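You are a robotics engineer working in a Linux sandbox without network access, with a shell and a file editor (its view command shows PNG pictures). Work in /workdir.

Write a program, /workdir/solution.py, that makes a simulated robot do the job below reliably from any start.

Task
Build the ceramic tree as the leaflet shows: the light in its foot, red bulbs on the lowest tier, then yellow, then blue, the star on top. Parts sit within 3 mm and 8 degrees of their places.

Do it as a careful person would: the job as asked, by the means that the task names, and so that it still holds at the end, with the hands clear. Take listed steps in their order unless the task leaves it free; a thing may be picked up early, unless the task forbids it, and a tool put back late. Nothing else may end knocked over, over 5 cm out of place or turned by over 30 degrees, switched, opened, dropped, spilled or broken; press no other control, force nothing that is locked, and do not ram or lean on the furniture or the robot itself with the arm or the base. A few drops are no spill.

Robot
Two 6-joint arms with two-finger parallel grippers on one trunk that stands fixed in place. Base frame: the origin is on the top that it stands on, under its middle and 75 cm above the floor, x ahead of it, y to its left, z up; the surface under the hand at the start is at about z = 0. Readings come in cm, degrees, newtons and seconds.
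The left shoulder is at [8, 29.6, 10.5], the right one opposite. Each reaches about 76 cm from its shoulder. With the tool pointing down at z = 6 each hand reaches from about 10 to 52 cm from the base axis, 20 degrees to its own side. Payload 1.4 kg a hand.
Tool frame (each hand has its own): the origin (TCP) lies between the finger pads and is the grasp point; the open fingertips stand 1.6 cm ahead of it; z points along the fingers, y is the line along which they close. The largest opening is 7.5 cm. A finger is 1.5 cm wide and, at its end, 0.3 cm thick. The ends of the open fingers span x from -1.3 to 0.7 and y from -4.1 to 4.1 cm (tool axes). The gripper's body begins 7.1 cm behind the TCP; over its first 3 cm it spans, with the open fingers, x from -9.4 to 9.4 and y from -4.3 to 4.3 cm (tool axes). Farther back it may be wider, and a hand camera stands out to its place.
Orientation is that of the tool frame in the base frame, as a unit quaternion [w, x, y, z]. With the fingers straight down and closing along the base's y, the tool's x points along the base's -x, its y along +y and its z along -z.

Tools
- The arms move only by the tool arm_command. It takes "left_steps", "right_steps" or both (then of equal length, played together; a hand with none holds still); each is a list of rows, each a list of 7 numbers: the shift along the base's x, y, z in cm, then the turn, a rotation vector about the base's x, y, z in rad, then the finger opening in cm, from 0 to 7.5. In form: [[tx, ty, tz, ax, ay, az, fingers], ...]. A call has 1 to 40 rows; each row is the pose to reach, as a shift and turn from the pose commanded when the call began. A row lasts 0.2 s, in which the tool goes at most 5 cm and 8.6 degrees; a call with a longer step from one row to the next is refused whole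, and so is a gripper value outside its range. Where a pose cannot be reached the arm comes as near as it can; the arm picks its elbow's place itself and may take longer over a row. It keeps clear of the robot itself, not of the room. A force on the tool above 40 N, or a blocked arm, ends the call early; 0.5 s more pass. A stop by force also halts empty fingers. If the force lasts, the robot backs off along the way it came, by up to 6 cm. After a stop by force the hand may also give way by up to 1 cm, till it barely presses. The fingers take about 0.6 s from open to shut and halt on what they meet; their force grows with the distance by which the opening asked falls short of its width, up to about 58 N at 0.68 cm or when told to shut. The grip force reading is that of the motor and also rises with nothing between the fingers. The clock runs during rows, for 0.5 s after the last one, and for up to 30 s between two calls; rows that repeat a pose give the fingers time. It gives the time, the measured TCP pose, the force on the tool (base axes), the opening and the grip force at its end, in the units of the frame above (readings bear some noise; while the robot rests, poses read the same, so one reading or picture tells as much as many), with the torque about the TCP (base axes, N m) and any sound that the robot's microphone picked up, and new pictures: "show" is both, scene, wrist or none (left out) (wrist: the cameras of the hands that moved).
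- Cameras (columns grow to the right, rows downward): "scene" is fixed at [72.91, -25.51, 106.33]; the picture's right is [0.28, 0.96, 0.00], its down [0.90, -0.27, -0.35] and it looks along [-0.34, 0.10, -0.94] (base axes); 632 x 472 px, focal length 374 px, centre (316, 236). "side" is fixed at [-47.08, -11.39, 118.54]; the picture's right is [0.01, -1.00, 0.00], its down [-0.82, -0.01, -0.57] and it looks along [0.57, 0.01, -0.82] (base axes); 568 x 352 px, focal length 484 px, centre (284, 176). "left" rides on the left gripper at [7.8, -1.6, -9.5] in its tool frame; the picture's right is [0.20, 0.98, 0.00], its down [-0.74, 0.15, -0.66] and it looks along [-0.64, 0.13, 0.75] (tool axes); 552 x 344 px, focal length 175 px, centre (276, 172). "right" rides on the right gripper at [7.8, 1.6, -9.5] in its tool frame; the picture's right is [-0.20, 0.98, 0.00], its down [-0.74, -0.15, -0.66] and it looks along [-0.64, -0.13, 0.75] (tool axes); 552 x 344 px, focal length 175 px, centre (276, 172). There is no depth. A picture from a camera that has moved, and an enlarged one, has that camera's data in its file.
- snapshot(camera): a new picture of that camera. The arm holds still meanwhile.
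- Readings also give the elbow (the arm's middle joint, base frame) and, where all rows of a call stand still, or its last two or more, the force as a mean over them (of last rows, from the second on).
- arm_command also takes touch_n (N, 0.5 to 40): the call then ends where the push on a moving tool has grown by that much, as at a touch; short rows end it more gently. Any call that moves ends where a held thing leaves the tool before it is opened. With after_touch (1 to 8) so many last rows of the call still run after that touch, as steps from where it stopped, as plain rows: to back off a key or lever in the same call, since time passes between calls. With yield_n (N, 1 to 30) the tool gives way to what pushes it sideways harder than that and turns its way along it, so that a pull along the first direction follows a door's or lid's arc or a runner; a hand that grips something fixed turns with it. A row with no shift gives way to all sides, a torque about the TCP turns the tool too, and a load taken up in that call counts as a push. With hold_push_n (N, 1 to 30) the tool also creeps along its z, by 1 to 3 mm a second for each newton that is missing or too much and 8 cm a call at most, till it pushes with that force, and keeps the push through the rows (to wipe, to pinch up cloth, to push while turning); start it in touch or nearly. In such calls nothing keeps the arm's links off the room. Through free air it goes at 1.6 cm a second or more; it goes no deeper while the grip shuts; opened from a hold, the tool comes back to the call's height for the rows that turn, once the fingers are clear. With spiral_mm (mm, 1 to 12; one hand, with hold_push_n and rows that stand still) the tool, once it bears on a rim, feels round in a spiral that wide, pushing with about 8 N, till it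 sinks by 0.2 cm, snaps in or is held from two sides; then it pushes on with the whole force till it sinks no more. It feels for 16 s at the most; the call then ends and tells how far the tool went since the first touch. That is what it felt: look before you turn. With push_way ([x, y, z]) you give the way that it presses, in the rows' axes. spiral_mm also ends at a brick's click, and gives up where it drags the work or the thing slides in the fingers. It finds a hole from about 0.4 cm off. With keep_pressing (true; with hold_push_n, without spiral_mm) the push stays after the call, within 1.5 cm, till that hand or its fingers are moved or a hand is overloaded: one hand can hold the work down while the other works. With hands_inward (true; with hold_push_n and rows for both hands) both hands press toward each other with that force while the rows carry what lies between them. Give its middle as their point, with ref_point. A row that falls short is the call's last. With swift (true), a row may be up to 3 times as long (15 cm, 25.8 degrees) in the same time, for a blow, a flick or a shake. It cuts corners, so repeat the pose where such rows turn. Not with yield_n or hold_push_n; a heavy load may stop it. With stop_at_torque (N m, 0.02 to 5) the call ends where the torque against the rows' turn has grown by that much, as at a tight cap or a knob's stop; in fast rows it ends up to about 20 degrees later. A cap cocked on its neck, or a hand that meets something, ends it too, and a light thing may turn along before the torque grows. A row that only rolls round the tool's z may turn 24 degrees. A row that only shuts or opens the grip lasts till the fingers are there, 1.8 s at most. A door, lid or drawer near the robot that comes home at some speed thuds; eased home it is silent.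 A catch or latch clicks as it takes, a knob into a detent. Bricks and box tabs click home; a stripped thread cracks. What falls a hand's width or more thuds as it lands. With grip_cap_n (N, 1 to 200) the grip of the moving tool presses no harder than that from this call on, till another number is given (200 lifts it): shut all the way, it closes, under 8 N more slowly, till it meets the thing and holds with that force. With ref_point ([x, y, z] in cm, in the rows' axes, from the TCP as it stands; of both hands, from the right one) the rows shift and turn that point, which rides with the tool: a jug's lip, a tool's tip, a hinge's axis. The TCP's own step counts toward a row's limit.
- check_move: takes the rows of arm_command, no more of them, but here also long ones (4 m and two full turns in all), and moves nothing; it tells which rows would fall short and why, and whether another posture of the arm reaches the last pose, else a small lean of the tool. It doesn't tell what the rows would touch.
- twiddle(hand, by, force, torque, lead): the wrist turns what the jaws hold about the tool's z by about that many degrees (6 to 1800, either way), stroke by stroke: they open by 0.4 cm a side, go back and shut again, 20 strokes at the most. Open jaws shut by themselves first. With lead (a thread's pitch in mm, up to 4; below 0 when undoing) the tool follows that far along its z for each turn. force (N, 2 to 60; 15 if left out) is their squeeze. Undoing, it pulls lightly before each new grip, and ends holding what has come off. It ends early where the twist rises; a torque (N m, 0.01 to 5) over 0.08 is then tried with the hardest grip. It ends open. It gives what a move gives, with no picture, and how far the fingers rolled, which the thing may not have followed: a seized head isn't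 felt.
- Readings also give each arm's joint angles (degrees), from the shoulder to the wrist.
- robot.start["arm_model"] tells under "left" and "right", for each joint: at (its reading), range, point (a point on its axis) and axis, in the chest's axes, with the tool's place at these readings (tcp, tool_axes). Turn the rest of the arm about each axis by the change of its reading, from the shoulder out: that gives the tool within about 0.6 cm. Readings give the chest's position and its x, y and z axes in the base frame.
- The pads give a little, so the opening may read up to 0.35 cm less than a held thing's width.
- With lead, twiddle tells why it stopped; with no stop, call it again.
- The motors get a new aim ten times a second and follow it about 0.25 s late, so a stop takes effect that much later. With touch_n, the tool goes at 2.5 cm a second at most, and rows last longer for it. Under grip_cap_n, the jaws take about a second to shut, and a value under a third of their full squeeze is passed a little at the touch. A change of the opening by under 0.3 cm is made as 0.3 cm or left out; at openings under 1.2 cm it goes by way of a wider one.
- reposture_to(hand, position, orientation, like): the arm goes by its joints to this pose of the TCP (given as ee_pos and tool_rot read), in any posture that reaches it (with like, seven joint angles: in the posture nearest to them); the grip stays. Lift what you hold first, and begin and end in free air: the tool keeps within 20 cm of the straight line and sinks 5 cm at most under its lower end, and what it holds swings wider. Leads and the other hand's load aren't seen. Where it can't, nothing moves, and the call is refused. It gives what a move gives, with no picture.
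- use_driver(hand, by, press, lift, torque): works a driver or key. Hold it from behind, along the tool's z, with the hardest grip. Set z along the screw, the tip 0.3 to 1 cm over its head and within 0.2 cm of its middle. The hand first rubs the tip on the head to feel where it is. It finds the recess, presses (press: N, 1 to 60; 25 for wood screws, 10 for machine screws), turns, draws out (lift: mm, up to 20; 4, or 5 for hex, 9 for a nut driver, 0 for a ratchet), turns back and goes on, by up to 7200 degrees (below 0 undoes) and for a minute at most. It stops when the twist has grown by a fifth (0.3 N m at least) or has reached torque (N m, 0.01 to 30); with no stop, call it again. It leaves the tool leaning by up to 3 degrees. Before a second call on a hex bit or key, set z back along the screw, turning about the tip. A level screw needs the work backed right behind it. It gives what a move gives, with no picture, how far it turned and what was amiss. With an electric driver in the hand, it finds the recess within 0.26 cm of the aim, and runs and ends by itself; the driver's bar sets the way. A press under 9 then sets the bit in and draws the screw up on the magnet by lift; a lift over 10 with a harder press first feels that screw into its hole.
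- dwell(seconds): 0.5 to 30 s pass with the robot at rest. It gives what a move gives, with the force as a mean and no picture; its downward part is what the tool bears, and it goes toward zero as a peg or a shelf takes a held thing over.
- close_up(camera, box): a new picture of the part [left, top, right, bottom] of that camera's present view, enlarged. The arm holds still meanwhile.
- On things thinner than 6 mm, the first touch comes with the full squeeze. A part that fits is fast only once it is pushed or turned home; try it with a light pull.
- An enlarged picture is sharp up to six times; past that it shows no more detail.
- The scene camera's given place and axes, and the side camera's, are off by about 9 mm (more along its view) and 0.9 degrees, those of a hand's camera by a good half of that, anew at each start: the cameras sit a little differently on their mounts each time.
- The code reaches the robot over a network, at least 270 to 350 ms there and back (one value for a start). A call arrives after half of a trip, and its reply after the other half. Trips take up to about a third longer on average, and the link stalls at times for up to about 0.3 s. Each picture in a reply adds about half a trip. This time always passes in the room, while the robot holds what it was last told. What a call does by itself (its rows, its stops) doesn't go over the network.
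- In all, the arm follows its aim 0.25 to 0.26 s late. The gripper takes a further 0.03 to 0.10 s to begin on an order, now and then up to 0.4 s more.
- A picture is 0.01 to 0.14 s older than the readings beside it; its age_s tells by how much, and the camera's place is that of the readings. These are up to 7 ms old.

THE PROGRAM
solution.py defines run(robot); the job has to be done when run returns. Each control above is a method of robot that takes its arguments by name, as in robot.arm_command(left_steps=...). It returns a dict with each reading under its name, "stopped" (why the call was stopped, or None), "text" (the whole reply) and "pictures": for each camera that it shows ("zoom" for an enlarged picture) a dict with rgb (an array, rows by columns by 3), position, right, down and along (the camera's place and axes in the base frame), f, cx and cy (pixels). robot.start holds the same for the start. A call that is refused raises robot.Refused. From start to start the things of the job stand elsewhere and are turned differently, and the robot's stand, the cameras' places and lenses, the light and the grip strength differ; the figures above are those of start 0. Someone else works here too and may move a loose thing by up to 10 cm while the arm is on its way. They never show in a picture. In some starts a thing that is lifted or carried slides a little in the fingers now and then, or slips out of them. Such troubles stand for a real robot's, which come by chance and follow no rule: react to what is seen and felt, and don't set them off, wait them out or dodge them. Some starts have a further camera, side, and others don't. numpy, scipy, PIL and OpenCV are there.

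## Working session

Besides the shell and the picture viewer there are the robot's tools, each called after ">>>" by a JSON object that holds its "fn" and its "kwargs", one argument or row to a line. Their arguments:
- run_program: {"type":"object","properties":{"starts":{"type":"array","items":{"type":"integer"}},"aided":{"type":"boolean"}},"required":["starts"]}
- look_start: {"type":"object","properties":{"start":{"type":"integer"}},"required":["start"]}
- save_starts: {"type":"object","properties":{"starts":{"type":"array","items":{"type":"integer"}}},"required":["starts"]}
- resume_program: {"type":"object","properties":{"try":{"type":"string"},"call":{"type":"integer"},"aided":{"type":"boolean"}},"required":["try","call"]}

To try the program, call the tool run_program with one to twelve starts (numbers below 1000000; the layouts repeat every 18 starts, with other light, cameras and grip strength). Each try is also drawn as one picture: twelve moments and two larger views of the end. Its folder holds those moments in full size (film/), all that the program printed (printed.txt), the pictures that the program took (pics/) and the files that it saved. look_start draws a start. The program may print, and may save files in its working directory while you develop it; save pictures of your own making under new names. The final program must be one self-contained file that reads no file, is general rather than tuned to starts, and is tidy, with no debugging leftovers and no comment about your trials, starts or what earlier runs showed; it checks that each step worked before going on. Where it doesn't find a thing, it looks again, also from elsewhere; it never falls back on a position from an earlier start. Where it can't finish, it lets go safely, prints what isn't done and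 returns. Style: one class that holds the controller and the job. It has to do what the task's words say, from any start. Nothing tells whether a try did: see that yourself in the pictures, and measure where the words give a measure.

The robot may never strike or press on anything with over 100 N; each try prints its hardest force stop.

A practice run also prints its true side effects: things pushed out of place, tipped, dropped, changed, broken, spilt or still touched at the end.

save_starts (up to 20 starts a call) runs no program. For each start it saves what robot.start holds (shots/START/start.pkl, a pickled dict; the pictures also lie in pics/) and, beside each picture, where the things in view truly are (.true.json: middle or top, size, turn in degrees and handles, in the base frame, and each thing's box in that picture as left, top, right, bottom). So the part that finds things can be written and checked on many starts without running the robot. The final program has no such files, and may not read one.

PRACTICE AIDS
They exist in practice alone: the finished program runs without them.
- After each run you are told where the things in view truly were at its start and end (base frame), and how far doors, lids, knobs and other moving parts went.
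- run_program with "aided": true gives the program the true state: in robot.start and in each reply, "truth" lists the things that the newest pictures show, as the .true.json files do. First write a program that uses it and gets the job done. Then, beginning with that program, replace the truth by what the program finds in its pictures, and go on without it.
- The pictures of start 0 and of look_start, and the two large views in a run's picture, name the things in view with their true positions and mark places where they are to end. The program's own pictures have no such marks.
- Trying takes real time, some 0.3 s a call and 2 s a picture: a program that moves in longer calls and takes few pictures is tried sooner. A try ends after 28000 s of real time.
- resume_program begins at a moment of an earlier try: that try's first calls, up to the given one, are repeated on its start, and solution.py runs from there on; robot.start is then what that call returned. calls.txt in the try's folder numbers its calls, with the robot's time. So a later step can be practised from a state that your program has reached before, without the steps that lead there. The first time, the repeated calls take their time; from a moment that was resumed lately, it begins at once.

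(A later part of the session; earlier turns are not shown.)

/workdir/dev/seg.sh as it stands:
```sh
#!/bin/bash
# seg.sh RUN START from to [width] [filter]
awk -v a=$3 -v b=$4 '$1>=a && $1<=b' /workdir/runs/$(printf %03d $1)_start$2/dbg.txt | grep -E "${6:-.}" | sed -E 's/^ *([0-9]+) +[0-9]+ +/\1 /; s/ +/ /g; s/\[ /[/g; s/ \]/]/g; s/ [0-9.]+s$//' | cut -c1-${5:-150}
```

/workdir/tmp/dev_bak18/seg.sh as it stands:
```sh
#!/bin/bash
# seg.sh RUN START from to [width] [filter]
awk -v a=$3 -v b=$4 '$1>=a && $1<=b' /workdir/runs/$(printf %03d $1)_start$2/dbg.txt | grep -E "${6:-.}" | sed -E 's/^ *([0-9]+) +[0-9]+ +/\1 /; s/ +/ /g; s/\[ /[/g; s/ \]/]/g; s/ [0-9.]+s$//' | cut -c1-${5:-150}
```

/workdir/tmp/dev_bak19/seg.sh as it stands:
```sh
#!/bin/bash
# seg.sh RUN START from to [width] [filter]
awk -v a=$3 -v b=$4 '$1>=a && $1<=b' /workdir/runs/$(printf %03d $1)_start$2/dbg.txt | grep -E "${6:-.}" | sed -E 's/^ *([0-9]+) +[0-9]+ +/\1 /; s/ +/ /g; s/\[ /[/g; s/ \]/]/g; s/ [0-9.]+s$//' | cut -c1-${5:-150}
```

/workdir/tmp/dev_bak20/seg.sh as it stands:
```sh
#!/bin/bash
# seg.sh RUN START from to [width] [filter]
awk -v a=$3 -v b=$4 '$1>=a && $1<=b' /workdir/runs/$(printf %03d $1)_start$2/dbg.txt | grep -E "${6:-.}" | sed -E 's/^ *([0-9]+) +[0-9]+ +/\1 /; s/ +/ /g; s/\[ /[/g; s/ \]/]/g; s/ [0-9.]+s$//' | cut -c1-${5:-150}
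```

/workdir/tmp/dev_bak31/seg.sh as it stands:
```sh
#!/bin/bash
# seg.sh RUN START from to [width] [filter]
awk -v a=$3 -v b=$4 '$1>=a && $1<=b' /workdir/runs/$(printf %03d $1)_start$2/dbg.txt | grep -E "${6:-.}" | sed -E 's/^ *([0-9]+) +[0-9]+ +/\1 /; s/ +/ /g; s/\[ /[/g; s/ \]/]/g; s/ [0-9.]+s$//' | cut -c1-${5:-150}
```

```bash
cd /workdir; cat dev/p7_plan.py dev/p8_hands.py
```

```text
    # ------------------------------------------------------------ planning

    @staticmethod
    def turns_for(pose, period):
        """The turns about its own axis at which a part at a pose can be gripped."""
        return np.arange(0, 2 * np.pi - DEG, period or (np.pi if pose[2, 2] < 0.5 else TURNS[1]))

    def grips(self, part, poses, gape, focus):
        """The cost of having the hand on a part at some poses, by arm, tilt and pose."""
        tools = grasp(part, poses, TILTS.reshape(-1, *(poses.ndim - 2) * [1]))
        return np.array([self.strain(arm, tools, part.width + gape, focus, part.depth + 3, weight=part.weight)
                         for arm in self.arms])

    def stations(self, part, host, poses, seat=None):
        """Poses at one place where a part may be put; at each it may be turned in all the ways that look alike."""
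        final = seat is not None
        turns = TURNS[::6] if final and part.period else self.turns_for(poses[0], part.period)
        seats = poses[:, None] @ turn(2, turns)
        places = self.world(host) @ seats
        focus = places[0, 0, :3, 3] + Z * (part.depth + 0.3) if host and part.radius < 2.5 else None
        costs = np.max([self.grips(part, places @ turn(2, key * part.period), part.parting if final else GAPE, focus)
                        .min(-1) for key in range(part.keys if final else 1)], 0)
        end_on = 3 * np.exp(-(TILTS / DEG + 39) ** 2 / 18 ** 2) * (part.pegged and host is not None)
        return [SimpleNamespace(host=host, seats=seats[k], seat=seat, focus=focus, costs=costs[..., k] + end_on,
                                onward=0.0 if final else np.inf) for k in range(len(poses))]

    def seatings(self, arm, station):
        """The cost of each way in which the part can be turned at a station, held as it is."""
        part = arm.held.model
        poses = shift(z=0.4) @ self.world(station.host) @ station.seats @ inverse(arm.held.pose)
        return self.strain(arm, poses, part.width + part.parting, station.focus, part.depth + 1.5, weight=part.weight)

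    def room_at(self, spots, radius, moving):
        """The room that a moving thing of some radius would have around it at some spots."""
        obstacles = [(self.world(thing), thing.solids) for thing in self.things if thing is not moving]
        obstacles += [(np.eye(4), STAND)] + [(arm.frames[0], LIMBS[0]) for arm in self.arms]
        return np.min([gaps(spots[:, None], np.zeros(1), *pair, radius + 6) for pair in obstacles], 0) - radius

    def free_spots(self, radius, moving):
        """Bare places of the table among those where things have stood, with the room around each."""
        spots = GROUND[self.on_table(GROUND, radius + 2)]
        edges = ConvexHull(self.places).equations
        spots = spots[(spots[:, :2] @ edges[:, :2].T + edges[:, 2]).max(1) < 2]
        room = self.room_at(spots, radius, moving)
        return spots[room > 1.5, :2], room[room > 1.5]

    def reaches(self, spots):
        """For each arm how far some spots on the table lie from its base."""
        return np.array([length(spots - arm.base[:2, 3]) for arm in self.arms])

    def unhandiness(self, spots):
        """For each arm how ill some spots suit it to work at: too near, too far or too close to the stand."""
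        return ((self.reaches(spots) - 35) / 5.5) ** 2 + (np.maximum(28 - length(spots), 0) / 4) ** 2

    def stops(self, thing):
        """Places where a part may wait to be taken in another way or by the other hand."""
        part, board, stops = thing.model, self.one('board'), []
        rests = part.rests[part.rests[:, 2, 2] < 0.5] if part.pegged else part.rests
        if board and part.pegged:
            others = np.array([self.world(other)[:3, 3] for other in self.things if other not in (thing, board)])
            for hole in shift(*board.model.holes[::2].T, BOARD_TOP - part.depth):
                if length(others - (board.pose @ hole)[:3, 3]).min() > 3:
                    stops += self.stations(part, board, hole[None])
        if len(rests):
            spots, room = self.free_spots(max(part.radius, 3.0), thing)
            costs = np.array([(1, 0), (0, 1), (1, 1)]) @ self.unhandiness(spots) - room * (1 + part.radius / 5)
            for k in np.unique(np.argsort(costs)[:, :2]):
                stops += self.stations(part, None, shift(*spots[k]) @ rests)
        return stops

    def first_grips(self, thing):
        """The cost of taking a part where it is, by arm and tilt; past failures shuffle the choice."""
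        pose, part = self.world(thing), thing.model
        costs = self.grips(part, pose @ turn(2, self.turns_for(pose, part.period)), GAPE, self.top_of(thing)).min(-1)
        return costs + thing.failures * (1 + 2 * self.dice.random(costs.shape))

    def legs(self, thing, stations):
        """For each station the cheapest way of bringing a part there."""
        if thing.parent in self.arms:
            ways = [(self.seatings(thing.parent, station).min(), thing.parent, None) for station in stations]
        else:
            totals = self.first_grips(thing) + [station.costs for station in stations]
            best = [np.unravel_index(total.argmin(), total.shape) for total in totals]
            ways = [(total.min(), self.arms[arm], TILTS[tilt]) for total, (arm, tilt) in zip(totals, best)]
        return [SimpleNamespace(thing=thing, station=station, cost=cost + station.onward, arm=arm, tilt=tilt)
                for station, (cost, arm, tilt) in zip(stations, ways)]

    def plan(self, things, goals):
        """The first leg of the cheapest way from one of some parts to one of some stations, or None.

        A part that has failed to go in as it is held is put down first.
        """
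        direct = cheapest(leg for thing in things for leg in self.legs(thing, goals))
        stuck = things[0].parent in self.arms and things[0].failures > 1
        if direct and direct.cost < 2 * LEG and not stuck:
            return direct
        stops = self.stops(things[0])
        for _ in range(3):
            ahead = np.min([station.costs + station.onward for station in goals + stops], 0)
            for stop in stops:
                stop.onward = LEG + (stop.costs + ahead).min()
        relayed = cheapest(leg for thing in things for leg in self.legs(thing, stops)) if stops else None
        return relayed if relayed and stuck else cheapest((direct, relayed))

    def tugging(self, tier):
        """How a hand can work on the nearest socket of a tier that stands too far for a grip, or None.

        It pinches the socket and pulls; one that lies too far aside is first swept round with shut fingers.
        """
        reaches = self.reaches(tier.pose[:2, 3])
        if tier.parent or not tier.kind.endswith('tier') or reaches.min() < HANDY_REACH + 2:
            return None
        arm, legs = self.arms[reaches.argmin()], []
        heading = np.arctan2(*(tier.pose - arm.base)[1::-1, 3])
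        away, left = turn(2, heading)[:3, :2].T
        socket = min(tier.model.sockets @ tier.pose[:3, :3].T, key=lambda socket: socket @ away)
        opening, point, stroke = 2.4, socket, -max(reaches.min() - HANDY_REACH, 5) * away
        if abs(aside := socket @ left) > 0.45 * length(socket):
            opening, point = 0.0, socket + 1.6 * np.sign(aside) * left
            stroke = -1.6 * aside * left - 0.5 * abs(aside) * away
        swings, tilts, rolls = np.mgrid[-22.5:23:7.5, 31:70:1.5, -45:46:7.5].reshape(3, -1) * DEG
        holds = attitude(heading + swings, tilts) @ turn(2, rolls) @ shift(-FINGER[0, 1], 0, -FINGER[0, 0])
        poses = shift(*tier.pose[:3, 3] + point + 0.7 * away + Z) @ holds
        cost = self.strain(arm, poses, opening, room=-0.4) + (2 + 10 * opening) * rolls ** 2
        for share in (0.4, 0.6, 0.8, 1.0):
            if self.room_at(tier.pose[None, :3, 3] + Z + share * stroke, tier.model.radius, tier) < -0.5:
                break
            if opening:
                cost = np.maximum(cost, self.strain(arm, shift(*share * stroke) @ poses, opening, room=-0.4))
            legs.append(SimpleNamespace(thing=tier, arm=arm, away=away, opening=opening, stroke=share * stroke,
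                                        hold=inverse(tier.pose) @ poses[cost.argmin()], cost=cost.min() - 15 * share))
        return cheapest(legs)
    # ------------------------------------------------------------ picking and placing

    def steer(self, arm, move, goal, look, tolerance):
        """Moves to the pose that goal() gives and corrects by sight till the tool is there."""
        for attempt in range(7):
            if length(twist_of(inverse(arm.pose) @ goal())[:3]) > 40 * DEG:
                break
            move(arm, goal())
            if not look():
                raise RuntimeError(f'the {arm.name} hand has lost sight of its work')
            miss = goal()[:3, 3] - arm.pose[:3, 3]
            if length(miss[:2]) < tolerance + 0.02 * attempt and abs(miss[2]) < 0.12 + tolerance + 0.04 * attempt:
                return
        self.relax(arm)
        raise RuntimeError(f'the {arm.name} arm does not come to its aim')

    def pick(self, arm, thing, tilt):
        """Takes a part, lifts it and sees how it sits in the fingers."""
        part, opening = thing.model, min(7.5, thing.model.width + GAPE)

        def look():
            return self.look(arm, [thing], self.outline_points(thing), 1.2)

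        for attempt in range(3):
            pose = self.world(thing)
            turns = self.turns_for(pose, part.period)
            poses = grasp(part, pose @ turn(2, turns), tilt)
            cost = self.strain(arm, poses, opening, self.top_of(thing), 3)
            cost += 0.3 * Rotation.from_matrix((inverse(arm.pose) @ poses)[:, :3, :3]).magnitude()
            if not np.isfinite(cost.min()):
                raise RuntimeError(f'the {thing.kind} cannot be gripped that way')
            self.nudge(thing, turns[cost.argmin()] * np.eye(6)[2])
            above = self.highest(arm, poses[cost.argmin()], 6)
            if attempt and length(twist_of(inverse(arm.pose) @ above) * (8, 8, 8, 1, 1, 1)) < 2.5:
                break
            self.travel(arm, above, opening)
            if not self.look(arm, [thing]) and not look():
                self.lose(thing)
                self.look(arm, [])
                raise RuntimeError(f'the {thing.kind} is not where it was')
        clear = self.top_of(thing)[2] - above[2, 3] + 7.4
        for move, height, tolerance in ((self.slide, clear, 0.3), (self.alight, 0.0, 0.13)):
            self.steer(arm, move, lambda: self.highest(arm, grasp(part, self.world(thing), tilt), height), look,
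                       tolerance)
        self.grip(arm, part.force)
        if not -0.5 < arm.width - part.width < 0.2 + 0.1 * part.width:
            self.release(arm, opening)
            raise RuntimeError(f'the fingers have missed the {thing.kind}')
        self.take_over(arm, thing)
        self.lift(arm, 6)
        look()

    def tug(self, leg):
        """Swivels or pulls a far tier by a socket of its rim."""
        arm, tier = leg.arm, leg.thing
        for _ in range(2):
            self.travel(arm, shift(*3 * Z - 4 * leg.away) @ tier.pose @ leg.hold, leg.opening)
            if not self.look(arm, [tier]):
                self.lose(tier)
                raise RuntimeError(f'the {tier.kind} is not where it was')
            if (fresh := self.tugging(tier)) and fresh.arm is arm and fresh.opening == leg.opening:
                leg = fresh
        self.steer(arm, self.slide, lambda: shift(*0.5 * Z - 2.2 * leg.away) @ tier.pose @ leg.hold,
                   lambda: self.look(arm, [tier], self.outline_points(tier), 1.2), 0.2)
        advances = shift(*np.outer(leg.away, np.linspace(-2.2, 0, 8))) @ shift(z=-0.4 * leg.opening)
        self.follow(arm, solve_joints(arm.base, advances @ tier.pose @ leg.hold), free=False)
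        self.attempt(self.grip, arm, 30)
        if arm.width > leg.opening - 1.4:
            self.attempt(self.slide, arm, shift(*0.2 * leg.opening * Z + leg.stroke) @ arm.pose, 0.8, False)
        self.release(arm, leg.opening)
        self.lift(arm, 6)
        self.lose(tier)
        self.look(arm, [])

    def put(self, arm, station):
        """Brings the held part to a station, lets it go there and makes sure that it sits."""
        thing, part, host = arm.held, arm.held.model, station.host
        keyed, error = part.keys > 1 and station.seat is not None, np.zeros(3)
        for attempt in range(8 if keyed else 5):
            if keyed or not attempt:
                seat = self.approach(arm, station, not attempt)
            height = self.lower(arm, host, seat, error)
            if height < (0.2 + (0.22 if part.pegged else 0.1) * part.depth + 0.03 * attempt if host else 1.0):
                break
            self.lift(arm, 1.2)
            self.loosen(thing, slack(part, 2, 0.04))
            error = np.r_[self.dice.normal(size=2) * 0.05 * (attempt // part.keys), 0]
            if keyed:
                self.nudge(thing, part.period * np.eye(6)[2])
            elif part.pegged and height > part.depth - 0.4:
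                ray = self.world(thing)[:3, 3] - self.world(arm.camera)[:3, 3]
                error[:2] += np.clip(0.7 * ray[:2] / ray[2] * (part.depth - 0.07 - height), -0.17, 0.17)
        else:
            raise RuntimeError(f'the {thing.kind} does not go into its place')
        self.hand_over(thing, host, seat)
        self.release(arm, part.width + part.parting)
        self.lift(arm, part.height - part.grip + 2)
        self.confirm(arm, thing, seat)
        thing.seat = station.seat

    def approach(self, arm, station, first):
        """Brings the held part over a station, turned the handiest way; gives its seat there."""
        thing, part, host = arm.held, arm.held.model, station.host
        depth = part.depth if host else 0.0
        cost = self.seatings(arm, station)
        if not np.isfinite(cost.min()):
            raise RuntimeError(f'the {thing.kind} cannot be put down as it is held')
        seat = station.seats[cost.argmin()]
        if host and first and part.radius > 2.5:
            self.look_past(arm, host, shift(z=depth + 4) @ self.world(host) @ seat @ inverse(thing.pose))
        self.travel(arm, self.highest(arm, self.world(host) @ seat @ inverse(thing.pose), depth + 4))
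        if host:
            self.behold(arm, self.work(thing, host), self.work_points(thing, host, seat))
        return seat

    def look_past(self, arm, host, pose):
        """Sees the host from a place beside a pose over it, where the wide part in the hand doesn't hide it."""
        camera, part = arm.camera, arm.held.model
        offsets = np.concatenate([turn(2, TURNS[::2])[:, :3, 0] * (part.radius + room) for room in (2, 5, 9)])
        dips = np.array([0, 20])[:, None] * DEG
        poses = shift(*offsets.T) @ pose @ turn(1, dips)
        marks = apply(inverse(poses @ camera.pose), self.outline_points(host)[::5])
        hand = [(self.relation(camera, body)[0], body.solids) for body in (arm, arm.held)]
        free = cast(np.zeros(3), marks.reshape(-1, 3), hand)[0].reshape(marks.shape[:-1]) > length(marks)
        shown = free & in_frame(camera.picture, project(camera.picture, marks), 15)
        cost = self.strain(arm, poses, part.width) + 0.3 * length(offsets) + 8 * dips - 20 * shown.mean(-1)
        cost[shown.mean(-1) < 0.35] = np.inf
        if np.isfinite(cost.min()):
            self.travel(arm, poses.reshape(-1, 4, 4)[cost.argmin()])
            self.behold(arm, [host, arm.held], np.vstack([self.outline_points(host), self.outline_points(arm.held)]))

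    def behold(self, arm, targets, points):
        """Makes sure of the held part and of its host, which is sought anew if it has gone."""
        if self.look(arm, targets, points, 3) or self.look(arm, targets):
            return
        if len(targets) > 1 and self.look(arm, targets[1:]):
            self.refind(targets[0])
        raise RuntimeError(f'the {arm.name} hand does not see its work')

    @staticmethod
    def work(thing, host):
        """What has to show while a part is steered; a wide one hides its host."""
        return [host, thing] if host and thing.model.radius < 2.5 else [thing]

    def work_points(self, thing, host, seat):
        """What a picture has to hold while a part is steered to a seat."""
        around = apply(self.world(host) @ seat, [(x, y, thing.model.depth) for x in (-3, 3) for y in (-3, 3)])
        return np.vstack([self.outline_points(thing), around])

    def lower(self, arm, host, seat, error):
        """Steers the held part over a seat, allowing for an error of the eye, and lowers it.

        Gives the height above the seat at which it has come to a stand.
        """
        thing = arm.held
        depth = thing.model.depth if host else 0.0

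        def look():
            return self.look(arm, self.work(thing, host), self.work_points(thing, host, seat), 1.2) or host is None

        def height():
            return self.world(thing)[2, 3] - (self.world(host) @ seat)[2, 3]

        def hover():
            return shift(*Z * (depth + 0.45) - error) @ self.world(host) @ seat @ inverse(thing.pose)

        self.steer(arm, self.alight if host else self.slide, hover, look, 0.07 if host else 0.5)
        self.probe(thing, host, seat, 'aligned')
        self.slide(arm, shift(z=-height() - (0.2 if host else 0.5)) @ arm.pose, 0.3, free=False)
        self.probe(thing, host, seat, 'down')
        return height()

    def confirm(self, arm, thing, seat):
        """Sees that a part just let go of sits where it should."""
        if not self.look(arm, [thing], self.outline_points(thing), 2) and not self.inspect(thing):
            self.lose(thing)
            raise RuntimeError(f'the {thing.kind} has not stayed in its place')
        self.probe(thing, thing.parent, seat, 'released')
        offset = twist_of(inverse(thing.pose) @ seat)
        if length(offset[:2]) > 7 * DEG or length(offset[3:]) > (0.4 if thing.parent else 1.0):
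            raise RuntimeError(f'the {thing.kind} does not sit right')
        self.pin(thing, seat)
```

```bash
cd /workdir; cat dev/p9_job.py
```

```text
    # ------------------------------------------------------------ the job

    def refind(self, thing):
        """Seeks a host that is not where it was; a bare one is forgotten and found like any other part."""
        root = self.root(thing)
        if not any(guest.seat is not None for guest in self.guests(root)):
            return self.lose(root)
        for double in [other for other in self.things if other.kind == root.kind and other is not root]:
            self.forget(double)
        self.loosen(root, self.resting_spread(root, 4.0, 30))
        for arm in self.arms:
            self.park(arm)
        for view in self.close_ups(thing, 2.5):
            self.locate(view, thing)
        self.inspect(thing)

    def close_ups(self, thing, zoom):
        """Enlarged pictures of a thing from the fixed cameras."""
        for camera in self.cameras:
            if camera.parent is None:
                middle = project(camera.picture, apply(inverse(camera.pose), [self.top_of(thing)]))[0]
                yield self.shoot(camera, middle, zoom)

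    def empty_seats(self, kind, host_kind):
        host = self.one(host_kind)
        taken = [guest.seat for guest in self.guests(host) if guest.kind == kind] if host else []
        return [seat for seat in range(len(MODELS[host_kind].seats[kind])) if seat not in taken]

    def undone(self):
        return [step for step in STEPS if self.empty_seats(*step)]

    def next_leg(self, kind, host):
        held = [arm.held for arm in self.arms if arm.held]
        goals = [goal for seat in self.empty_seats(kind, host.kind)
                 for goal in self.stations(MODELS[kind], host, host.model.seats[kind][[seat]], seat)]
        return self.plan(held or self.loose(kind), goals)

    def advance(self, kind, host_kind):
        """Carries one part one leg of its way toward a seat of this step."""
        host = self.one(host_kind)
        for arm in self.arms:
            if arm.held and arm.held.kind != kind:
                return self.set_aside(arm)
        if host is None or not self.loose(kind):
            return self.search(kind if host else host_kind)
        if host_kind == 'foot' and not any(arm.held for arm in self.arms):
            self.square_up(host)
        leg = self.resiting(host) or self.clearing(kind) or self.next_leg(kind, host)
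        if leg is None or leg.cost > 2 * LEG and leg.thing.kind == kind:
            if pull := self.tugging(self.loose(kind)[0]):
                return self.tug(pull)
        leg = leg or self.making_way(kind, host)
        if leg is None:
            self.look_anew(kind)
            raise LookupError(f'no {kind} can be brought to its place')
        leg.thing.failures += 1
        if leg.arm.held is None:
            self.pick(leg.arm, leg.thing, leg.tilt)
        self.put(leg.arm, leg.station)
        leg.thing.failures -= 1

    def bystanders(self, kind, spots):
        """The loose parts of other kinds that lie near some spots, the nearest first; none while a hand is full."""
        if any(arm.held for arm in self.arms):
            return []
        others = [(length(spots - self.world(thing)[:3, 3]).min() - thing.model.radius, thing)
                  for other in set(KIT[1:]) - {kind} for thing in self.loose(other)]
        return [thing for distance, thing in sorted(others, key=lambda pair: pair[0]) if distance < 18]

    def removal(self, thing, spots):
        """The leg that takes a part well away from some spots, or None."""
        stops, present = self.stops(thing), length(spots - self.world(thing)[:3, 3]).min()
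        for stop in stops:
            distance = length(spots - (self.world(stop.host) @ stop.seats[0])[:3, 3]).min()
            stop.onward = max(0.0, 22 - distance) ** 2 / 5 if distance > present + 3 else np.inf
        return cheapest(self.legs(thing, stops)) if stops else None

    def clearing(self, kind):
        """Before a tier goes on, the leg that takes away a loose part which the grown tree would hem in, or None."""
        foot = self.one('foot')
        for other in self.bystanders(kind, foot.pose[None, :3, 3]) if kind.endswith('tier') else ():
            present = self.first_grips(other).min()
            foot.solids = foot.model.solids + GROWN_TREE
            hemmed = self.first_grips(other).min() > present + LEG
            foot.solids = foot.model.solids
            if hemmed and other.failures < 2 and (leg := self.removal(other, foot.pose[None, :3, 3])):
                return leg
        return None

    def making_way(self, kind, host):
        """The leg that takes away a loose part which keeps those of a kind from their seats, or None."""
        spots = np.array([self.world(thing)[:3, 3] for thing in self.loose(kind) + [host]])
        for other in self.bystanders(kind, spots)[:5]:
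            self.things.remove(other)
            blocks = self.next_leg(kind, host) is not None
            self.things.append(other)
            if blocks and (leg := self.removal(other, spots)):
                return leg
        return None

    def look_anew(self, kind):
        """Forgets the loose parts of a kind and looks at their places from close by, in case they were misread."""
        for thing in [thing for thing in self.loose(kind) if thing.parent not in self.arms]:
            point = self.top_of(thing)
            arm = self.visit(point, (20, 26, 34))
            self.lose(thing)
            if arm:
                self.look(arm, [], [point], 3 + 2 * thing.model.radius)

    def resiting(self, foot):
        """The leg that takes a bare foot from an unhandy place to one where the hands get all around the tree."""
        if foot.parent or self.guests(foot) or foot.failures > 1 or any(arm.held for arm in self.arms):
            return None
        present = self.unhandiness(foot.pose[:2, 3]).min()
        if present < LEG:
            return None
        stops = self.stops(foot)
        for stop in stops:
            unhandiness = self.unhandiness(stop.seats[0, :2, 3]).min()
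            stop.onward = unhandiness if unhandiness < present - LEG / 2 else np.inf
        return cheapest(self.legs(foot, stops))

    def recover(self):
        """Gets the hands free of whatever they are near, after a step that went wrong."""
        for arm in self.arms:
            if self.has_lost(arm):
                self.lose(arm.held)
                self.release(arm, 3.0)
            if self.clearances(arm, arm.joints[None], arm.width, arm.held).min() < 2:
                self.lift(arm, 4)

    def audit(self):
        """Looks the finished tree over; a bulb or the star that is gone from it has to be put in again."""
        pegs = [(thing, thing.sightings) for thing in self.things if thing.model.pegged and thing.seat is not None]
        for arm in self.arms:
            self.park(arm)
        for view in self.close_ups(self.one('medium tier'), 4):
            self.study(view)
        for thing, sightings in pegs:
            if thing.sightings == sightings and self.inspect(thing) is False:
                self.lose(thing)

    def attempt(self, step, *arguments):
        """Runs a step; gives the trouble that has cut it short, or None."""
        try:
            step(*arguments)
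        except (RuntimeError, LookupError, ValueError, self.robot.Refused) as trouble:
            print(f'Trouble: {trouble}.')
            return trouble
        return None

    def work_through(self):
        """Does the steps that are left, recovering from mishaps as long as there is some progress."""
        patience = PATIENCE
        while self.undone() and patience > 0:
            seated = sum(thing.seat is not None for thing in self.things)
            trouble = self.attempt(self.advance, *self.undone()[0])
            if trouble:
                self.attempt(self.recover)
            patience -= 8 if isinstance(trouble, LookupError) else 2 if trouble else 1
            if sum(thing.seat is not None for thing in self.things) > seated:
                patience = PATIENCE

    def set_aside(self, arm):
        """Puts what a hand still holds in a free place."""
        stops = self.stops(arm.held)
        costs = [self.seatings(arm, stop).min() for stop in stops]
        if not np.isfinite(costs).any():
            raise LookupError(f'there is no place for the {arm.held.kind}')
        self.put(arm, stops[np.argmin(costs)])

    def set_down(self, arm):
        """Lowers what a hand still holds straight down till it touches, and lets it go there."""
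        drop = self.outline_points(arm.held)[:, 2].min() + 0.3
        self.attempt(lambda: self.follow(arm, self.line(arm, shift(z=-drop) @ arm.pose, 0.5), False, touch_n=8))
        self.lose(arm.held)
        self.release(arm, arm.width + GAPE)
        self.lift(arm, 5)

    def build(self):
        """The whole job; it ends with the hands empty and clear, and tells what is left undone."""
        self.attempt(self.explore)
        self.work_through()
        if not self.undone():
            self.attempt(self.audit)
            self.work_through()
        for arm in self.arms:
            for way in (self.set_aside, self.set_down):
                if arm.held:
                    self.attempt(way, arm)
            self.attempt(self.park, arm)
        for kind, host_kind in self.undone():
            print(f'Not done: {len(self.empty_seats(kind, host_kind))} x {kind} on the {host_kind}.')
        if not self.undone():
            print('The tree is built.')


def run(robot):
    TreeBuilder(robot).build()
```

```bash
cd /workdir; cat dev/p5_motion.py dev/p6_job.py
```

```text
    # ------------------------------------------------------------ moving

    def send(self, arm, rows, **options):
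        """Plays rows of commanded joint angles."""
        rows = np.vstack([spaced(arm.mount, np.array([arm.command, rows[0]]), 1.2, 6.5 * DEG)[1:-1], rows])
        for chunk in np.array_split(rows, 1 + (len(rows) - 1) // 24):
            start, poses = tool_pose(arm.mount, arm.command), tool_pose(arm.mount, chunk)
            turns = Rotation.from_matrix(poses[:, :3, :3] @ start[:3, :3].T).as_rotvec()
            steps = np.c_[poses[:, :3, 3] - start[:3, 3], turns, np.full(len(chunk), arm.opening)]
            reply = self.robot.arm_command(**{arm.name + '_steps': steps.tolist()}, **options)
            self.read(arm, reply)
            short = 'out of reach' in reply['text'] and length(arm.told[:3, 3] - poses[-1, :3, 3]) > 0.7
            arm.command = chunk[-1]
            if short or reply['stopped']:
                arm.command, arm.sag, arm.lead = arm.reading, np.zeros(6), 0.0
            if short:
                arm.barred.append(rows[-1])
                raise RuntimeError(f'the {arm.name} arm falls short')
            if reply['stopped']:
                raise RuntimeError(f"the {arm.name} arm was stopped: {reply['stopped']}")
            if self.has_lost(arm):
                raise RuntimeError(f'the {arm.held.kind} has slipped out')

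    @staticmethod
    def has_lost(arm):
        return arm.held is not None and arm.width < 0.5 * arm.held.model.width

    @staticmethod
    def burden(arm):
        return arm.held.model.weight if arm.held else 0.0

    def follow(self, arm, path, free=True, **options):
        """Drives an arm through rows of true joint angles, leading each joint for its friction and the load.

        What a move through free air falls short by is allowed for in the moves that follow.
        """
        aims = path + arm.reading - arm.joints
        busy = np.ptp(aims, axis=0) > 0.05 * DEG
        ways = np.sign(np.diff(aims, axis=0))
        rows = np.where(busy, aims + JOINT_LAG * np.vstack([ways[0], ways]), arm.command - arm.lead)
        leads = give(arm.base, path, self.burden(arm))
        arm.lead = leads[-1]
        self.send(arm, rows + leads, **options)
        miss = (arm.reading - aims[-1]) * busy * free
        allowance = miss * (0.9 - 0.4 / (1 + (miss / (0.2 * DEG)) ** 2))
        before, after = tool_pose(arm.mount, np.array([arm.command, arm.command + allowance]))
        arm.command = arm.command + allowance
        arm.sag = arm.sag + np.r_[twist_of(inverse(before) @ after)[:3], after[:3, 3] - before[:3, 3]]

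    def line(self, arm, goal, step):
        """Rows of true joint angles that take the tool straight to a pose."""
        twist = twist_of(inverse(arm.pose) @ goal)
        path = solve_joints(arm.base, np.array([arm.pose @ motion(twist * share) for share in np.arange(7) / 6]))
        if joint_margin(path[-1] - arm.errors[:6]) < -0.5 * DEG:
            raise RuntimeError(f"a pose is out of the {arm.name} arm's reach")
        return spaced(arm.base, path, step, 6.5 * DEG)

    def slide(self, arm, goal, step=1.2, free=True):
        self.follow(arm, self.line(arm, goal, step), free)

    def alight(self, arm, goal):
        """Comes down on a pose with every joint on the move, so that friction acts alike each time."""
        end, above = solve_joints(arm.base, np.array([goal, shift(z=0.8) @ goal]))
        back = np.where(above - end > 1e-6, 1, -1) * np.clip(abs(above - end), 1.3 * JOINT_LAG, 4 * DEG)
        lead_in = self.line(arm, tool_pose(arm.base, end + 0.95 * back), 1.2)
        self.follow(arm, np.vstack([lead_in, end + np.outer((1, 0.66, 0.33, 0), back)]))

    def highest(self, arm, pose, height):
        """A pose raised by up to that height, as far as the arm can follow."""
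        poses = shift(z=np.linspace(0, height, 13)) @ pose
        reached = joint_margin(solve_joints(arm.base, poses) - arm.errors[:6]) > DEG
        return poses[np.cumprod(reached[1:]).sum()]

    def lift(self, arm, height):
        self.slide(arm, self.highest(arm, arm.pose, height))

    def grip(self, arm, force):
        arm.opening, arm.sag = 0.0, np.zeros(6)
        self.send(arm, arm.command[None], grip_cap_n=force)

    @staticmethod
    def relax(arm):
        """Stops allowing for what the moves have fallen short by, once the cause of that is gone."""
        told = shift(*-arm.sag[3:]) @ tool_pose(arm.mount, arm.command) @ motion(-arm.sag * (1, 1, 1, 0, 0, 0))
        arm.command, arm.sag = solve_joints(arm.mount, told), np.zeros(6)

    def release(self, arm, opening):
        """Opens the fingers and takes the strain off the joints, so that the hand stays where it is."""
        if arm.held:
            self.relax(arm)
        arm.opening, arm.held, arm.lead = min(opening, 7.5), None, 0.0
        self.send(arm, arm.reading[None])

    def clearances(self, arm, joints, opening, load=None):
        """For each row of joint angles the gap to the table, to the robot and to each thing, up to 4 cm."""
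        frames = links(arm.base, joints)
        balls = hand_balls(opening, arm.camera.pose[:3, 3])
        if load:
            filling = part_balls(load.model)
            balls = np.vstack([balls, np.c_[apply(load.pose, filling[:, :3]), filling[:, 3]]])
        hand, limbs = apply(frames[:, 6], balls[:, :3]), limb_balls(frames)
        centres, radii = np.concatenate([hand, limbs], 1), np.r_[balls[:, 3], np.full(limbs.shape[1], 5.5)]
        other = self.arms[arm is self.arms[0]]
        parked = links(other.base, other.rest)
        obstacles = [(self.world(thing), thing.solids) for thing in self.things if thing is not arm.held]
        obstacles += [(np.eye(4), KEEP_OUT), (parked[0], PLINTH), *zip(parked, LIMBS), (parked[6], other.solids)]
        return np.array([(centres[..., 2] - radii).min(1)]
                        + [gaps(hand, balls[:, 3] + 2.2 - 1.4 * k, frames[:, k], LIMBS[k], 4) for k in (0, 1)]
                        + [gaps(centres, radii, pose, solids, 4) for pose, solids in obstacles])

    def strain(self, arm, poses, opening, focus=None, rise=0.0, room=0.0, weight=0.0):
        """What tool poses cost: much near joint limits and things or with the focus hidden, endless if impossible."""
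        joints = solve_joints(arm.base, np.stack([poses, shift(z=rise) @ poses]))
        readings = joints - arm.errors[:6]
        leeway = np.minimum(readings - JOINT_RANGE[0], JOINT_RANGE[1] - readings).min(0)
        lenses = apply(poses, [arm.camera.pose[:3, 3]])[..., 0, :]
        possible = (leeway.min(-1) > 1.5 * DEG) & (lenses[..., 2] > 1)
        bent = abs(give(arm.base, joints[0], weight)).max(-1) / MOST_GIVE
        possible &= bent < 0.9
        for barred in arm.barred:
            possible &= (abs(readings - barred).max(-1) > 12 * DEG).all(0)
        cost = np.full(possible.shape, np.inf)
        if possible.any():
            gap = np.minimum(self.clearances(arm, joints[0][possible], opening) - room, 3)
            cost[possible] = ((8 * DEG / leeway[possible]).sum(1) + 1.5 * (1 - poses[possible][:, 2, 2] ** 2)
                              + 4 * bent[possible] ** 2
                              + np.where(gap > 0.03, 0.6 / (abs(gap) + 0.1) - 0.6 / 3.1, np.inf).sum(0))
            if focus is not None:
                scene = [(self.world(thing), thing.solids) for thing in self.things if thing is not arm.held]
                for point in focus + 0.7 * turn(2, TURNS[::8])[:, :3, 0]:
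                    rays = lenses[possible] - point
                    cost[possible] += 3 * (cast(point, rays, scene + [(np.eye(4), STAND)])[0] < length(rays))
        return cost

    def travel(self, arm, goal, opening=None):
        """Takes the tool to a pose by the shortest free route, with the other arm parked."""
        self.park(self.arms[arm is self.arms[0]])
        self.route(arm, solve_joints(arm.base, goal), opening)

    def route(self, arm, goal, opening=None):
        """Drives an arm to some joint angles by the shortest free path; where none is roomy, a tighter one will do."""
        opening = arm.opening if opening is None else opening
        width = arm.width if arm.held else max(opening, arm.width)
        ends = np.array([arm.joints, goal])
        at_ends = self.clearances(arm, ends, width, arm.held)
        ample = np.r_[7.0, 1.0, 1.0, np.full(len(at_ends) - 3, min(3.5, 2.0 + self.doubt(None, arm)))][:, None]
        for share, detours in ((1.0, 0), (0.6, 4), (0.3, 8)):
            for path in self.paths(ends, detours):
                joints = spaced(arm.base, path, 1.5, 7 * DEG)
                gained = 0.25 * share * np.arange(len(joints))
                needed = np.minimum(share * ample, np.minimum(at_ends[:, :1] + gained, at_ends[:, 1:] + gained[::-1]))
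                bearable = abs(give(arm.base, joints, self.burden(arm))).max() < MOST_GIVE * (1.25 - 0.25 * share)
                if bearable and (self.clearances(arm, joints, width, arm.held) > needed - 0.4).all():
                    arm.opening = opening
                    if arm.held:
                        self.loosen(arm.held, slack(arm.held.model, 0.7, 0.02))
                    return self.follow(arm, spaced(arm.base, path, 2.6 if arm.held else 3.6, 6.5 * DEG))
        raise RuntimeError(f'the {arm.name} arm has no free route')

    def paths(self, ends, detours):
        """Paths between two postures by way of raised ones and of so many chance ones, the shortest first."""
        lifts = np.array([(0, 0, 0, 0, 0, 0), (0, -7, 0, 0, 0, 0), (0, -15, -3, 0, 0, 0), (0, -30, -5, 0, 0, 0),
                          (0, -5, -6, 11, 0, 0), (0, -10, -12, 22, 0, 0)])
        lifts = np.vstack([lifts, lifts[2] + self.dice.normal(size=(detours, 6)) * (12, 8, 12, 12, 12, 20)]) * DEG
        folded = np.array([0, -20, 95, 60, 0, 0]) * DEG
        vias = [np.clip([*(end + lifts), folded + end * (1, 0, 0, 0, 0, 1)], *JOINT_RANGE) for end in ends]
        paths = [np.array([ends[0], first, second, ends[1]]) for first in vias[0] for second in vias[1]]
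        return sorted(paths, key=lambda path: length(np.diff(path, axis=0) * (3, 3, 2, 1, 1, 1)).sum())

    def park(self, arm):
        """Raises a hand out of the other's way."""
        if abs(arm.joints - arm.rest).max() > 10 * DEG:
            self.route(arm, arm.rest)

    def choose_rest(self, arm):
        swings = np.arange(-40, 41, 10) * DEG
        postures = np.outer(swings, np.eye(6)[0]) + np.array([0, -25, 75, 65, 0, 0]) * DEG
        room = np.minimum(self.clearances(arm, postures, 7.5)[3:].min(0), 3.9)
        arm.rest = postures[(room + 0.5 * swings * np.sign(arm.base[1, 3])).argmax()]

    def viewpoints(self, arm, target, distances):
        """Tool poses from which the hand's camera has a point in the free half of its view, with their costs."""
        camera = arm.camera
        ray = camera.pose[:3, :3] @ unproject(camera.picture, (camera.picture['cx'], 0.55 * camera.picture['cy']))
        ahead = camera.pose[:3, 3] + np.outer(distances, ray / length(ray))
        attitudes = attitude(TURNS[:, None], np.arange(0, 51, 12.5) * DEG).reshape(-1, 1, 4, 4)
        poses = (shift(*target) @ attitudes @ shift(*-ahead.T)).reshape(-1, 4, 4)
        cost = self.strain(arm, poses, 7.5, target, room=2.5) + 0.08 * np.tile(distances, len(attitudes))
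        return poses, np.where(poses[:, 2, 3] > 10, cost, np.inf)

    # ------------------------------------------------------------ exploring

    def explore(self):
        """Finds the leaflet and the parts, and learns the errors of both arms."""
        for camera in self.cameras:
            if camera.parent is None and self.one('leaflet') is None:
                self.find_leaflet(SimpleNamespace(camera=camera, picture=camera.picture, planes={}))
        for arm, swing in itertools.product(self.arms[::-1], (0, 35, -35)):
            if self.one('leaflet') is None:
                self.route(arm, np.array([swing, -20, 90, 65, 0, 0]) * DEG)
                self.find_leaflet(self.shoot(arm.camera))
        for arm in self.arms:
            self.choose_rest(arm)
            self.park(arm)
        for view in self.survey():
            self.study(view)
        for arm in self.arms:
            self.attempt(self.calibrate, arm)
        self.search(*KIT)

    def calibrate(self, arm):
        """Looks at the big things near an arm from several sides, and at its own fingers."""
        marks = [thing for thing in self.things if thing.model.colour in ('green', 'white')]
        marks.sort(key=lambda thing: abs(length(thing.pose[:3, 3] - arm.base[:3, 3]) - 35) - 4 * thing.model.radius)
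        headings = []
        for mark, opening in zip(marks[:2] * 3, (7.5, 4.5, 2.0)):
            if self.visit(self.top_of(mark), (24, 32, 42), headings, [arm], opening):
                self.locate(self.shoot(arm.camera, np.array(arm.camera.picture['rgb'].shape[1::-1]) / 2, 3.0), arm)
                self.look(arm, [])

    def top_of(self, thing):
        """A point just above a thing."""
        corners = self.outline_points(thing)
        return np.r_[(corners.min(0) + corners.max(0))[:2] / 2, corners[:, 2].max() + 0.2]

    def outline_points(self, thing):
        return apply(self.world(thing), thing.model.corners)

    def visit(self, point, distances, headings=None, arms=None, opening=None):
        """Brings the camera with the best view to a point, from a heading not yet in the list; gives its arm."""
        headings, options = [] if headings is None else headings, []
        for arm in arms or [arm for arm in self.arms if arm.held is None]:
            poses, cost = self.viewpoints(arm, point, distances)
            cost += sum(2 + 2 * np.cos(yaw_of(poses) - heading) for heading in headings)
            options.append((cost.min(), arm, poses[cost.argmin()]))
        cost, arm, pose = min(options, key=lambda option: option[0])
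        if not np.isfinite(cost):
            return None
        headings.append(yaw_of(pose))
        self.travel(arm, pose, opening)
        return arm

    def inspect(self, thing):
        """Looks closely at a thing, from another side too if need be.

        True where it is there, False where it plainly isn't, None where its place stays hidden.
        """
        headings, verdict = [], None
        for _ in range(2):
            arm = self.visit(self.top_of(thing), (20, 26, 34), headings)
            if arm and self.look(arm, [thing], self.outline_points(thing), 3):
                return True
            if arm and self.in_sight(SimpleNamespace(camera=arm.camera, picture=arm.camera.picture),
                                     self.outline_points(thing), 0, [thing]).mean() > 0.5:
                verdict = False
        return verdict

    def square_up(self, foot):
        """Looks down on the foot, from one side after another, till it is known how it is turned."""
        headings = []
        while self.relation(None, foot)[2][2, 2] > (4 * DEG) ** 2 and len(headings) < 4:
            arm = self.visit(self.top_of(foot), (20, 26, 34), headings)
            if arm is None:
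                return
            if not self.look(arm, [foot]):
                self.refind(foot)
                raise RuntimeError('the foot is not where it was')
            self.look(arm, [foot], self.outline_points(foot), 0)

    def loose(self, kind):
        return [thing for thing in self.things if thing.kind == kind and thing.seat is None]

    def views(self):
        """Ever more laborious pictures: from where the hands are, from the fixed cameras, then from all around."""
        for arm in self.arms:
            if abs(arm.joints - arm.rest).max() > 10 * DEG:
                yield self.shoot(arm.camera)
                self.park(arm)
        spots = GROUND[self.on_table(GROUND, 2)]
        worth = np.exp(-length(spots[:, None, :2] - np.array(self.places)).min(1) / 8)
        worth *= 1 + 4 * np.exp(-length(spots[:, :2] - self.last_loss) / 12)
        seen = np.zeros(len(spots), bool)
        for view in self.survey():
            seen |= self.in_sight(view, spots, 3)
            yield view
        worth[seen] *= 0.25
        for _ in range(16):
            target = spots[(worth * ((length(spots[:, None] - spots) < 14) @ worth)).argmax()]
            worth[length(spots - target) < 7] *= 0.1
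            arm = self.visit(target, (26, 34, 44))
            if arm:
                view = self.shoot(arm.camera)
                worth[self.in_sight(view, spots, 3) & (length(spots - arm.pose[:3, 3]) < 28)] *= 0.1
                yield view

    def search(self, *kinds):
        """Looks the table over until loose parts of these kinds show, as many of each as are named."""
        views = self.views()
        while missing := [kind for kind in kinds if len(self.loose(kind)) < kinds.count(kind)]:
            view = next(views, None)
            if view is None:
                raise LookupError(f'no {missing[0]} is to be seen')
            self.study(view)
```

>>> {"fn": "resume_program", "kwargs": {
  "try": "033_start96",
  "call": 115
}}

```text
start 96: the program ran to its end; ended at 291 s after 59 calls; force stops 0; side effects: none; picture: runs/043_start96/film.png
truly, at the start (base frame, cm): tree foot middle [53.1, -1.0, 2.8], turned -3.0 degrees; battery light middle [59.9, -12.9, 1.3], turned 119.0 degrees; large tree tier middle [80.0, -9.6, 3.0], turned 14.0 degrees; red peg bulb middle [9.3, -7.4, 1.9], turned 73.0 degrees; red peg bulb middle [31.3, 12.0, 1.9], turned -124.0 degrees; red peg bulb middle [9.8, 15.5, 1.9], turned 26.0 degrees; red peg bulb middle [25.8, 24.5, 1.9], turned -60.0 degrees; medium tree tier middle [69.1, 13.0, 2.8], turned -8.0 degrees; yellow peg bulb middle [31.9, 18.4, 1.9], turned -119.0 degrees; yellow peg bulb middle [65.6, -0.6, 1.9], turned -155.0 degrees; yellow peg bulb middle [29.1, -5.8, 1.9], turned 104.0 degrees; yellow peg bulb middle [16.1, 13.2, 1.9], turned -24.0 degrees; small tree tier middle [28.8, -12.8, 2.6], turned 92.0 degrees; blue peg bulb middle [49.6, -15.5, 1.9], turned -127.0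 degrees; blue peg bulb middle [58.2, 8.9, 1.9], turned 84.0 degrees; blue peg bulb middle [26.3, 16.9, 1.9], turned -166.0 degrees
truly, at the end (base frame, cm): tree foot middle [40.8, -19.8, 2.8], turned 61.0 degrees; battery light middle [40.7, -19.9, 5.7], turned 92.0 degrees; large tree tier middle [68.0, -11.2, 3.0], turned -20.0 degrees; red peg bulb middle [9.3, -7.4, 1.9], turned 73.0 degrees; red peg bulb middle [31.3, 12.0, 1.9], turned -124.0 degrees; red peg bulb middle [9.8, 15.5, 1.9], turned 26.0 degrees; red peg bulb middle [25.8, 24.5, 1.9], turned -60.0 degrees; medium tree tier middle [69.1, 13.0, 2.8], turned -8.0 degrees; yellow peg bulb middle [31.9, 18.4, 1.9], turned -119.0 degrees; yellow peg bulb middle [65.6, -0.6, 1.9], turned -155.0 degrees; yellow peg bulb middle [29.1, -5.8, 1.9], turned 104.0 degrees; yellow peg bulb middle [16.1, 13.2, 1.9], turned -24.0 degrees; small tree tier middle [28.8, -12.8, 2.6], turned 92.0 degrees; blue peg bulb middle [37.0, 3.1, 2.6], turned -65.0 degrees; blue peg bulb middle [58.2, 8.9, 1.9], turned 84.0 degrees; blue peg bulb middle [26.3, 16.9, 1.9], turned -166.0 degrees
```

```bash
cd /workdir; ls runs/043_start96; cat runs/043_start96/printed.txt | tail -20; bash dev/seg.sh 43 96 100 303 150 "AT |PLAN|MISHAP|tug|grip"
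```

```text
calls.txt
dbg.txt
film
film.png
pics
printed.txt
recs.pkl
solution.py
115 AT large tier [79.22 -9.67 -0.01] yaw 13 [82.48 75.35]
115 PLAN tug large tier [79.22 -9.67 -0.01] 0.0 [-4.46 6.84 0.] cost -11.2
128 tug [1.9 0.65 -0.73] miss [0.15 -0.07 1.2] F [-5. -1. 0.] w 0.0
129 grip -> 0.0 0.1
138 AT large tier [79.36 -7.76 -0.] yaw -0 [81.7 76.]
138 PLAN tug large tier [79.36 -7.76 -0.] 0.0 [-3.15 4.59 0.] cost -11.4
145 tug [2.16 0.7 -0.56] miss [0.26 0.06 0.35] F [-5. -1. 0.] w 0.0
146 grip -> 0.0 0.1
155 AT large tier [78.93 -6.42 -0.] yaw 77 [80.7 76.]
155 PLAN tug large tier [78.93 -6.42 -0.] 2.4 [-13.31 -4.37 -0.] cost -6.3
164 tug [2.01 0.65 -1.33] miss [0.03 -0.2 0.55] F [-7. -2. 2.] w 2.4
165 grip -> 1.68 25.3
174 AT large tier [67.34 -11.39 -0.] yaw 70 [73.24 63.44]
174 AT medium tier [68.41 12.93 -0.01] yaw 82 [63.82 75.22]
```

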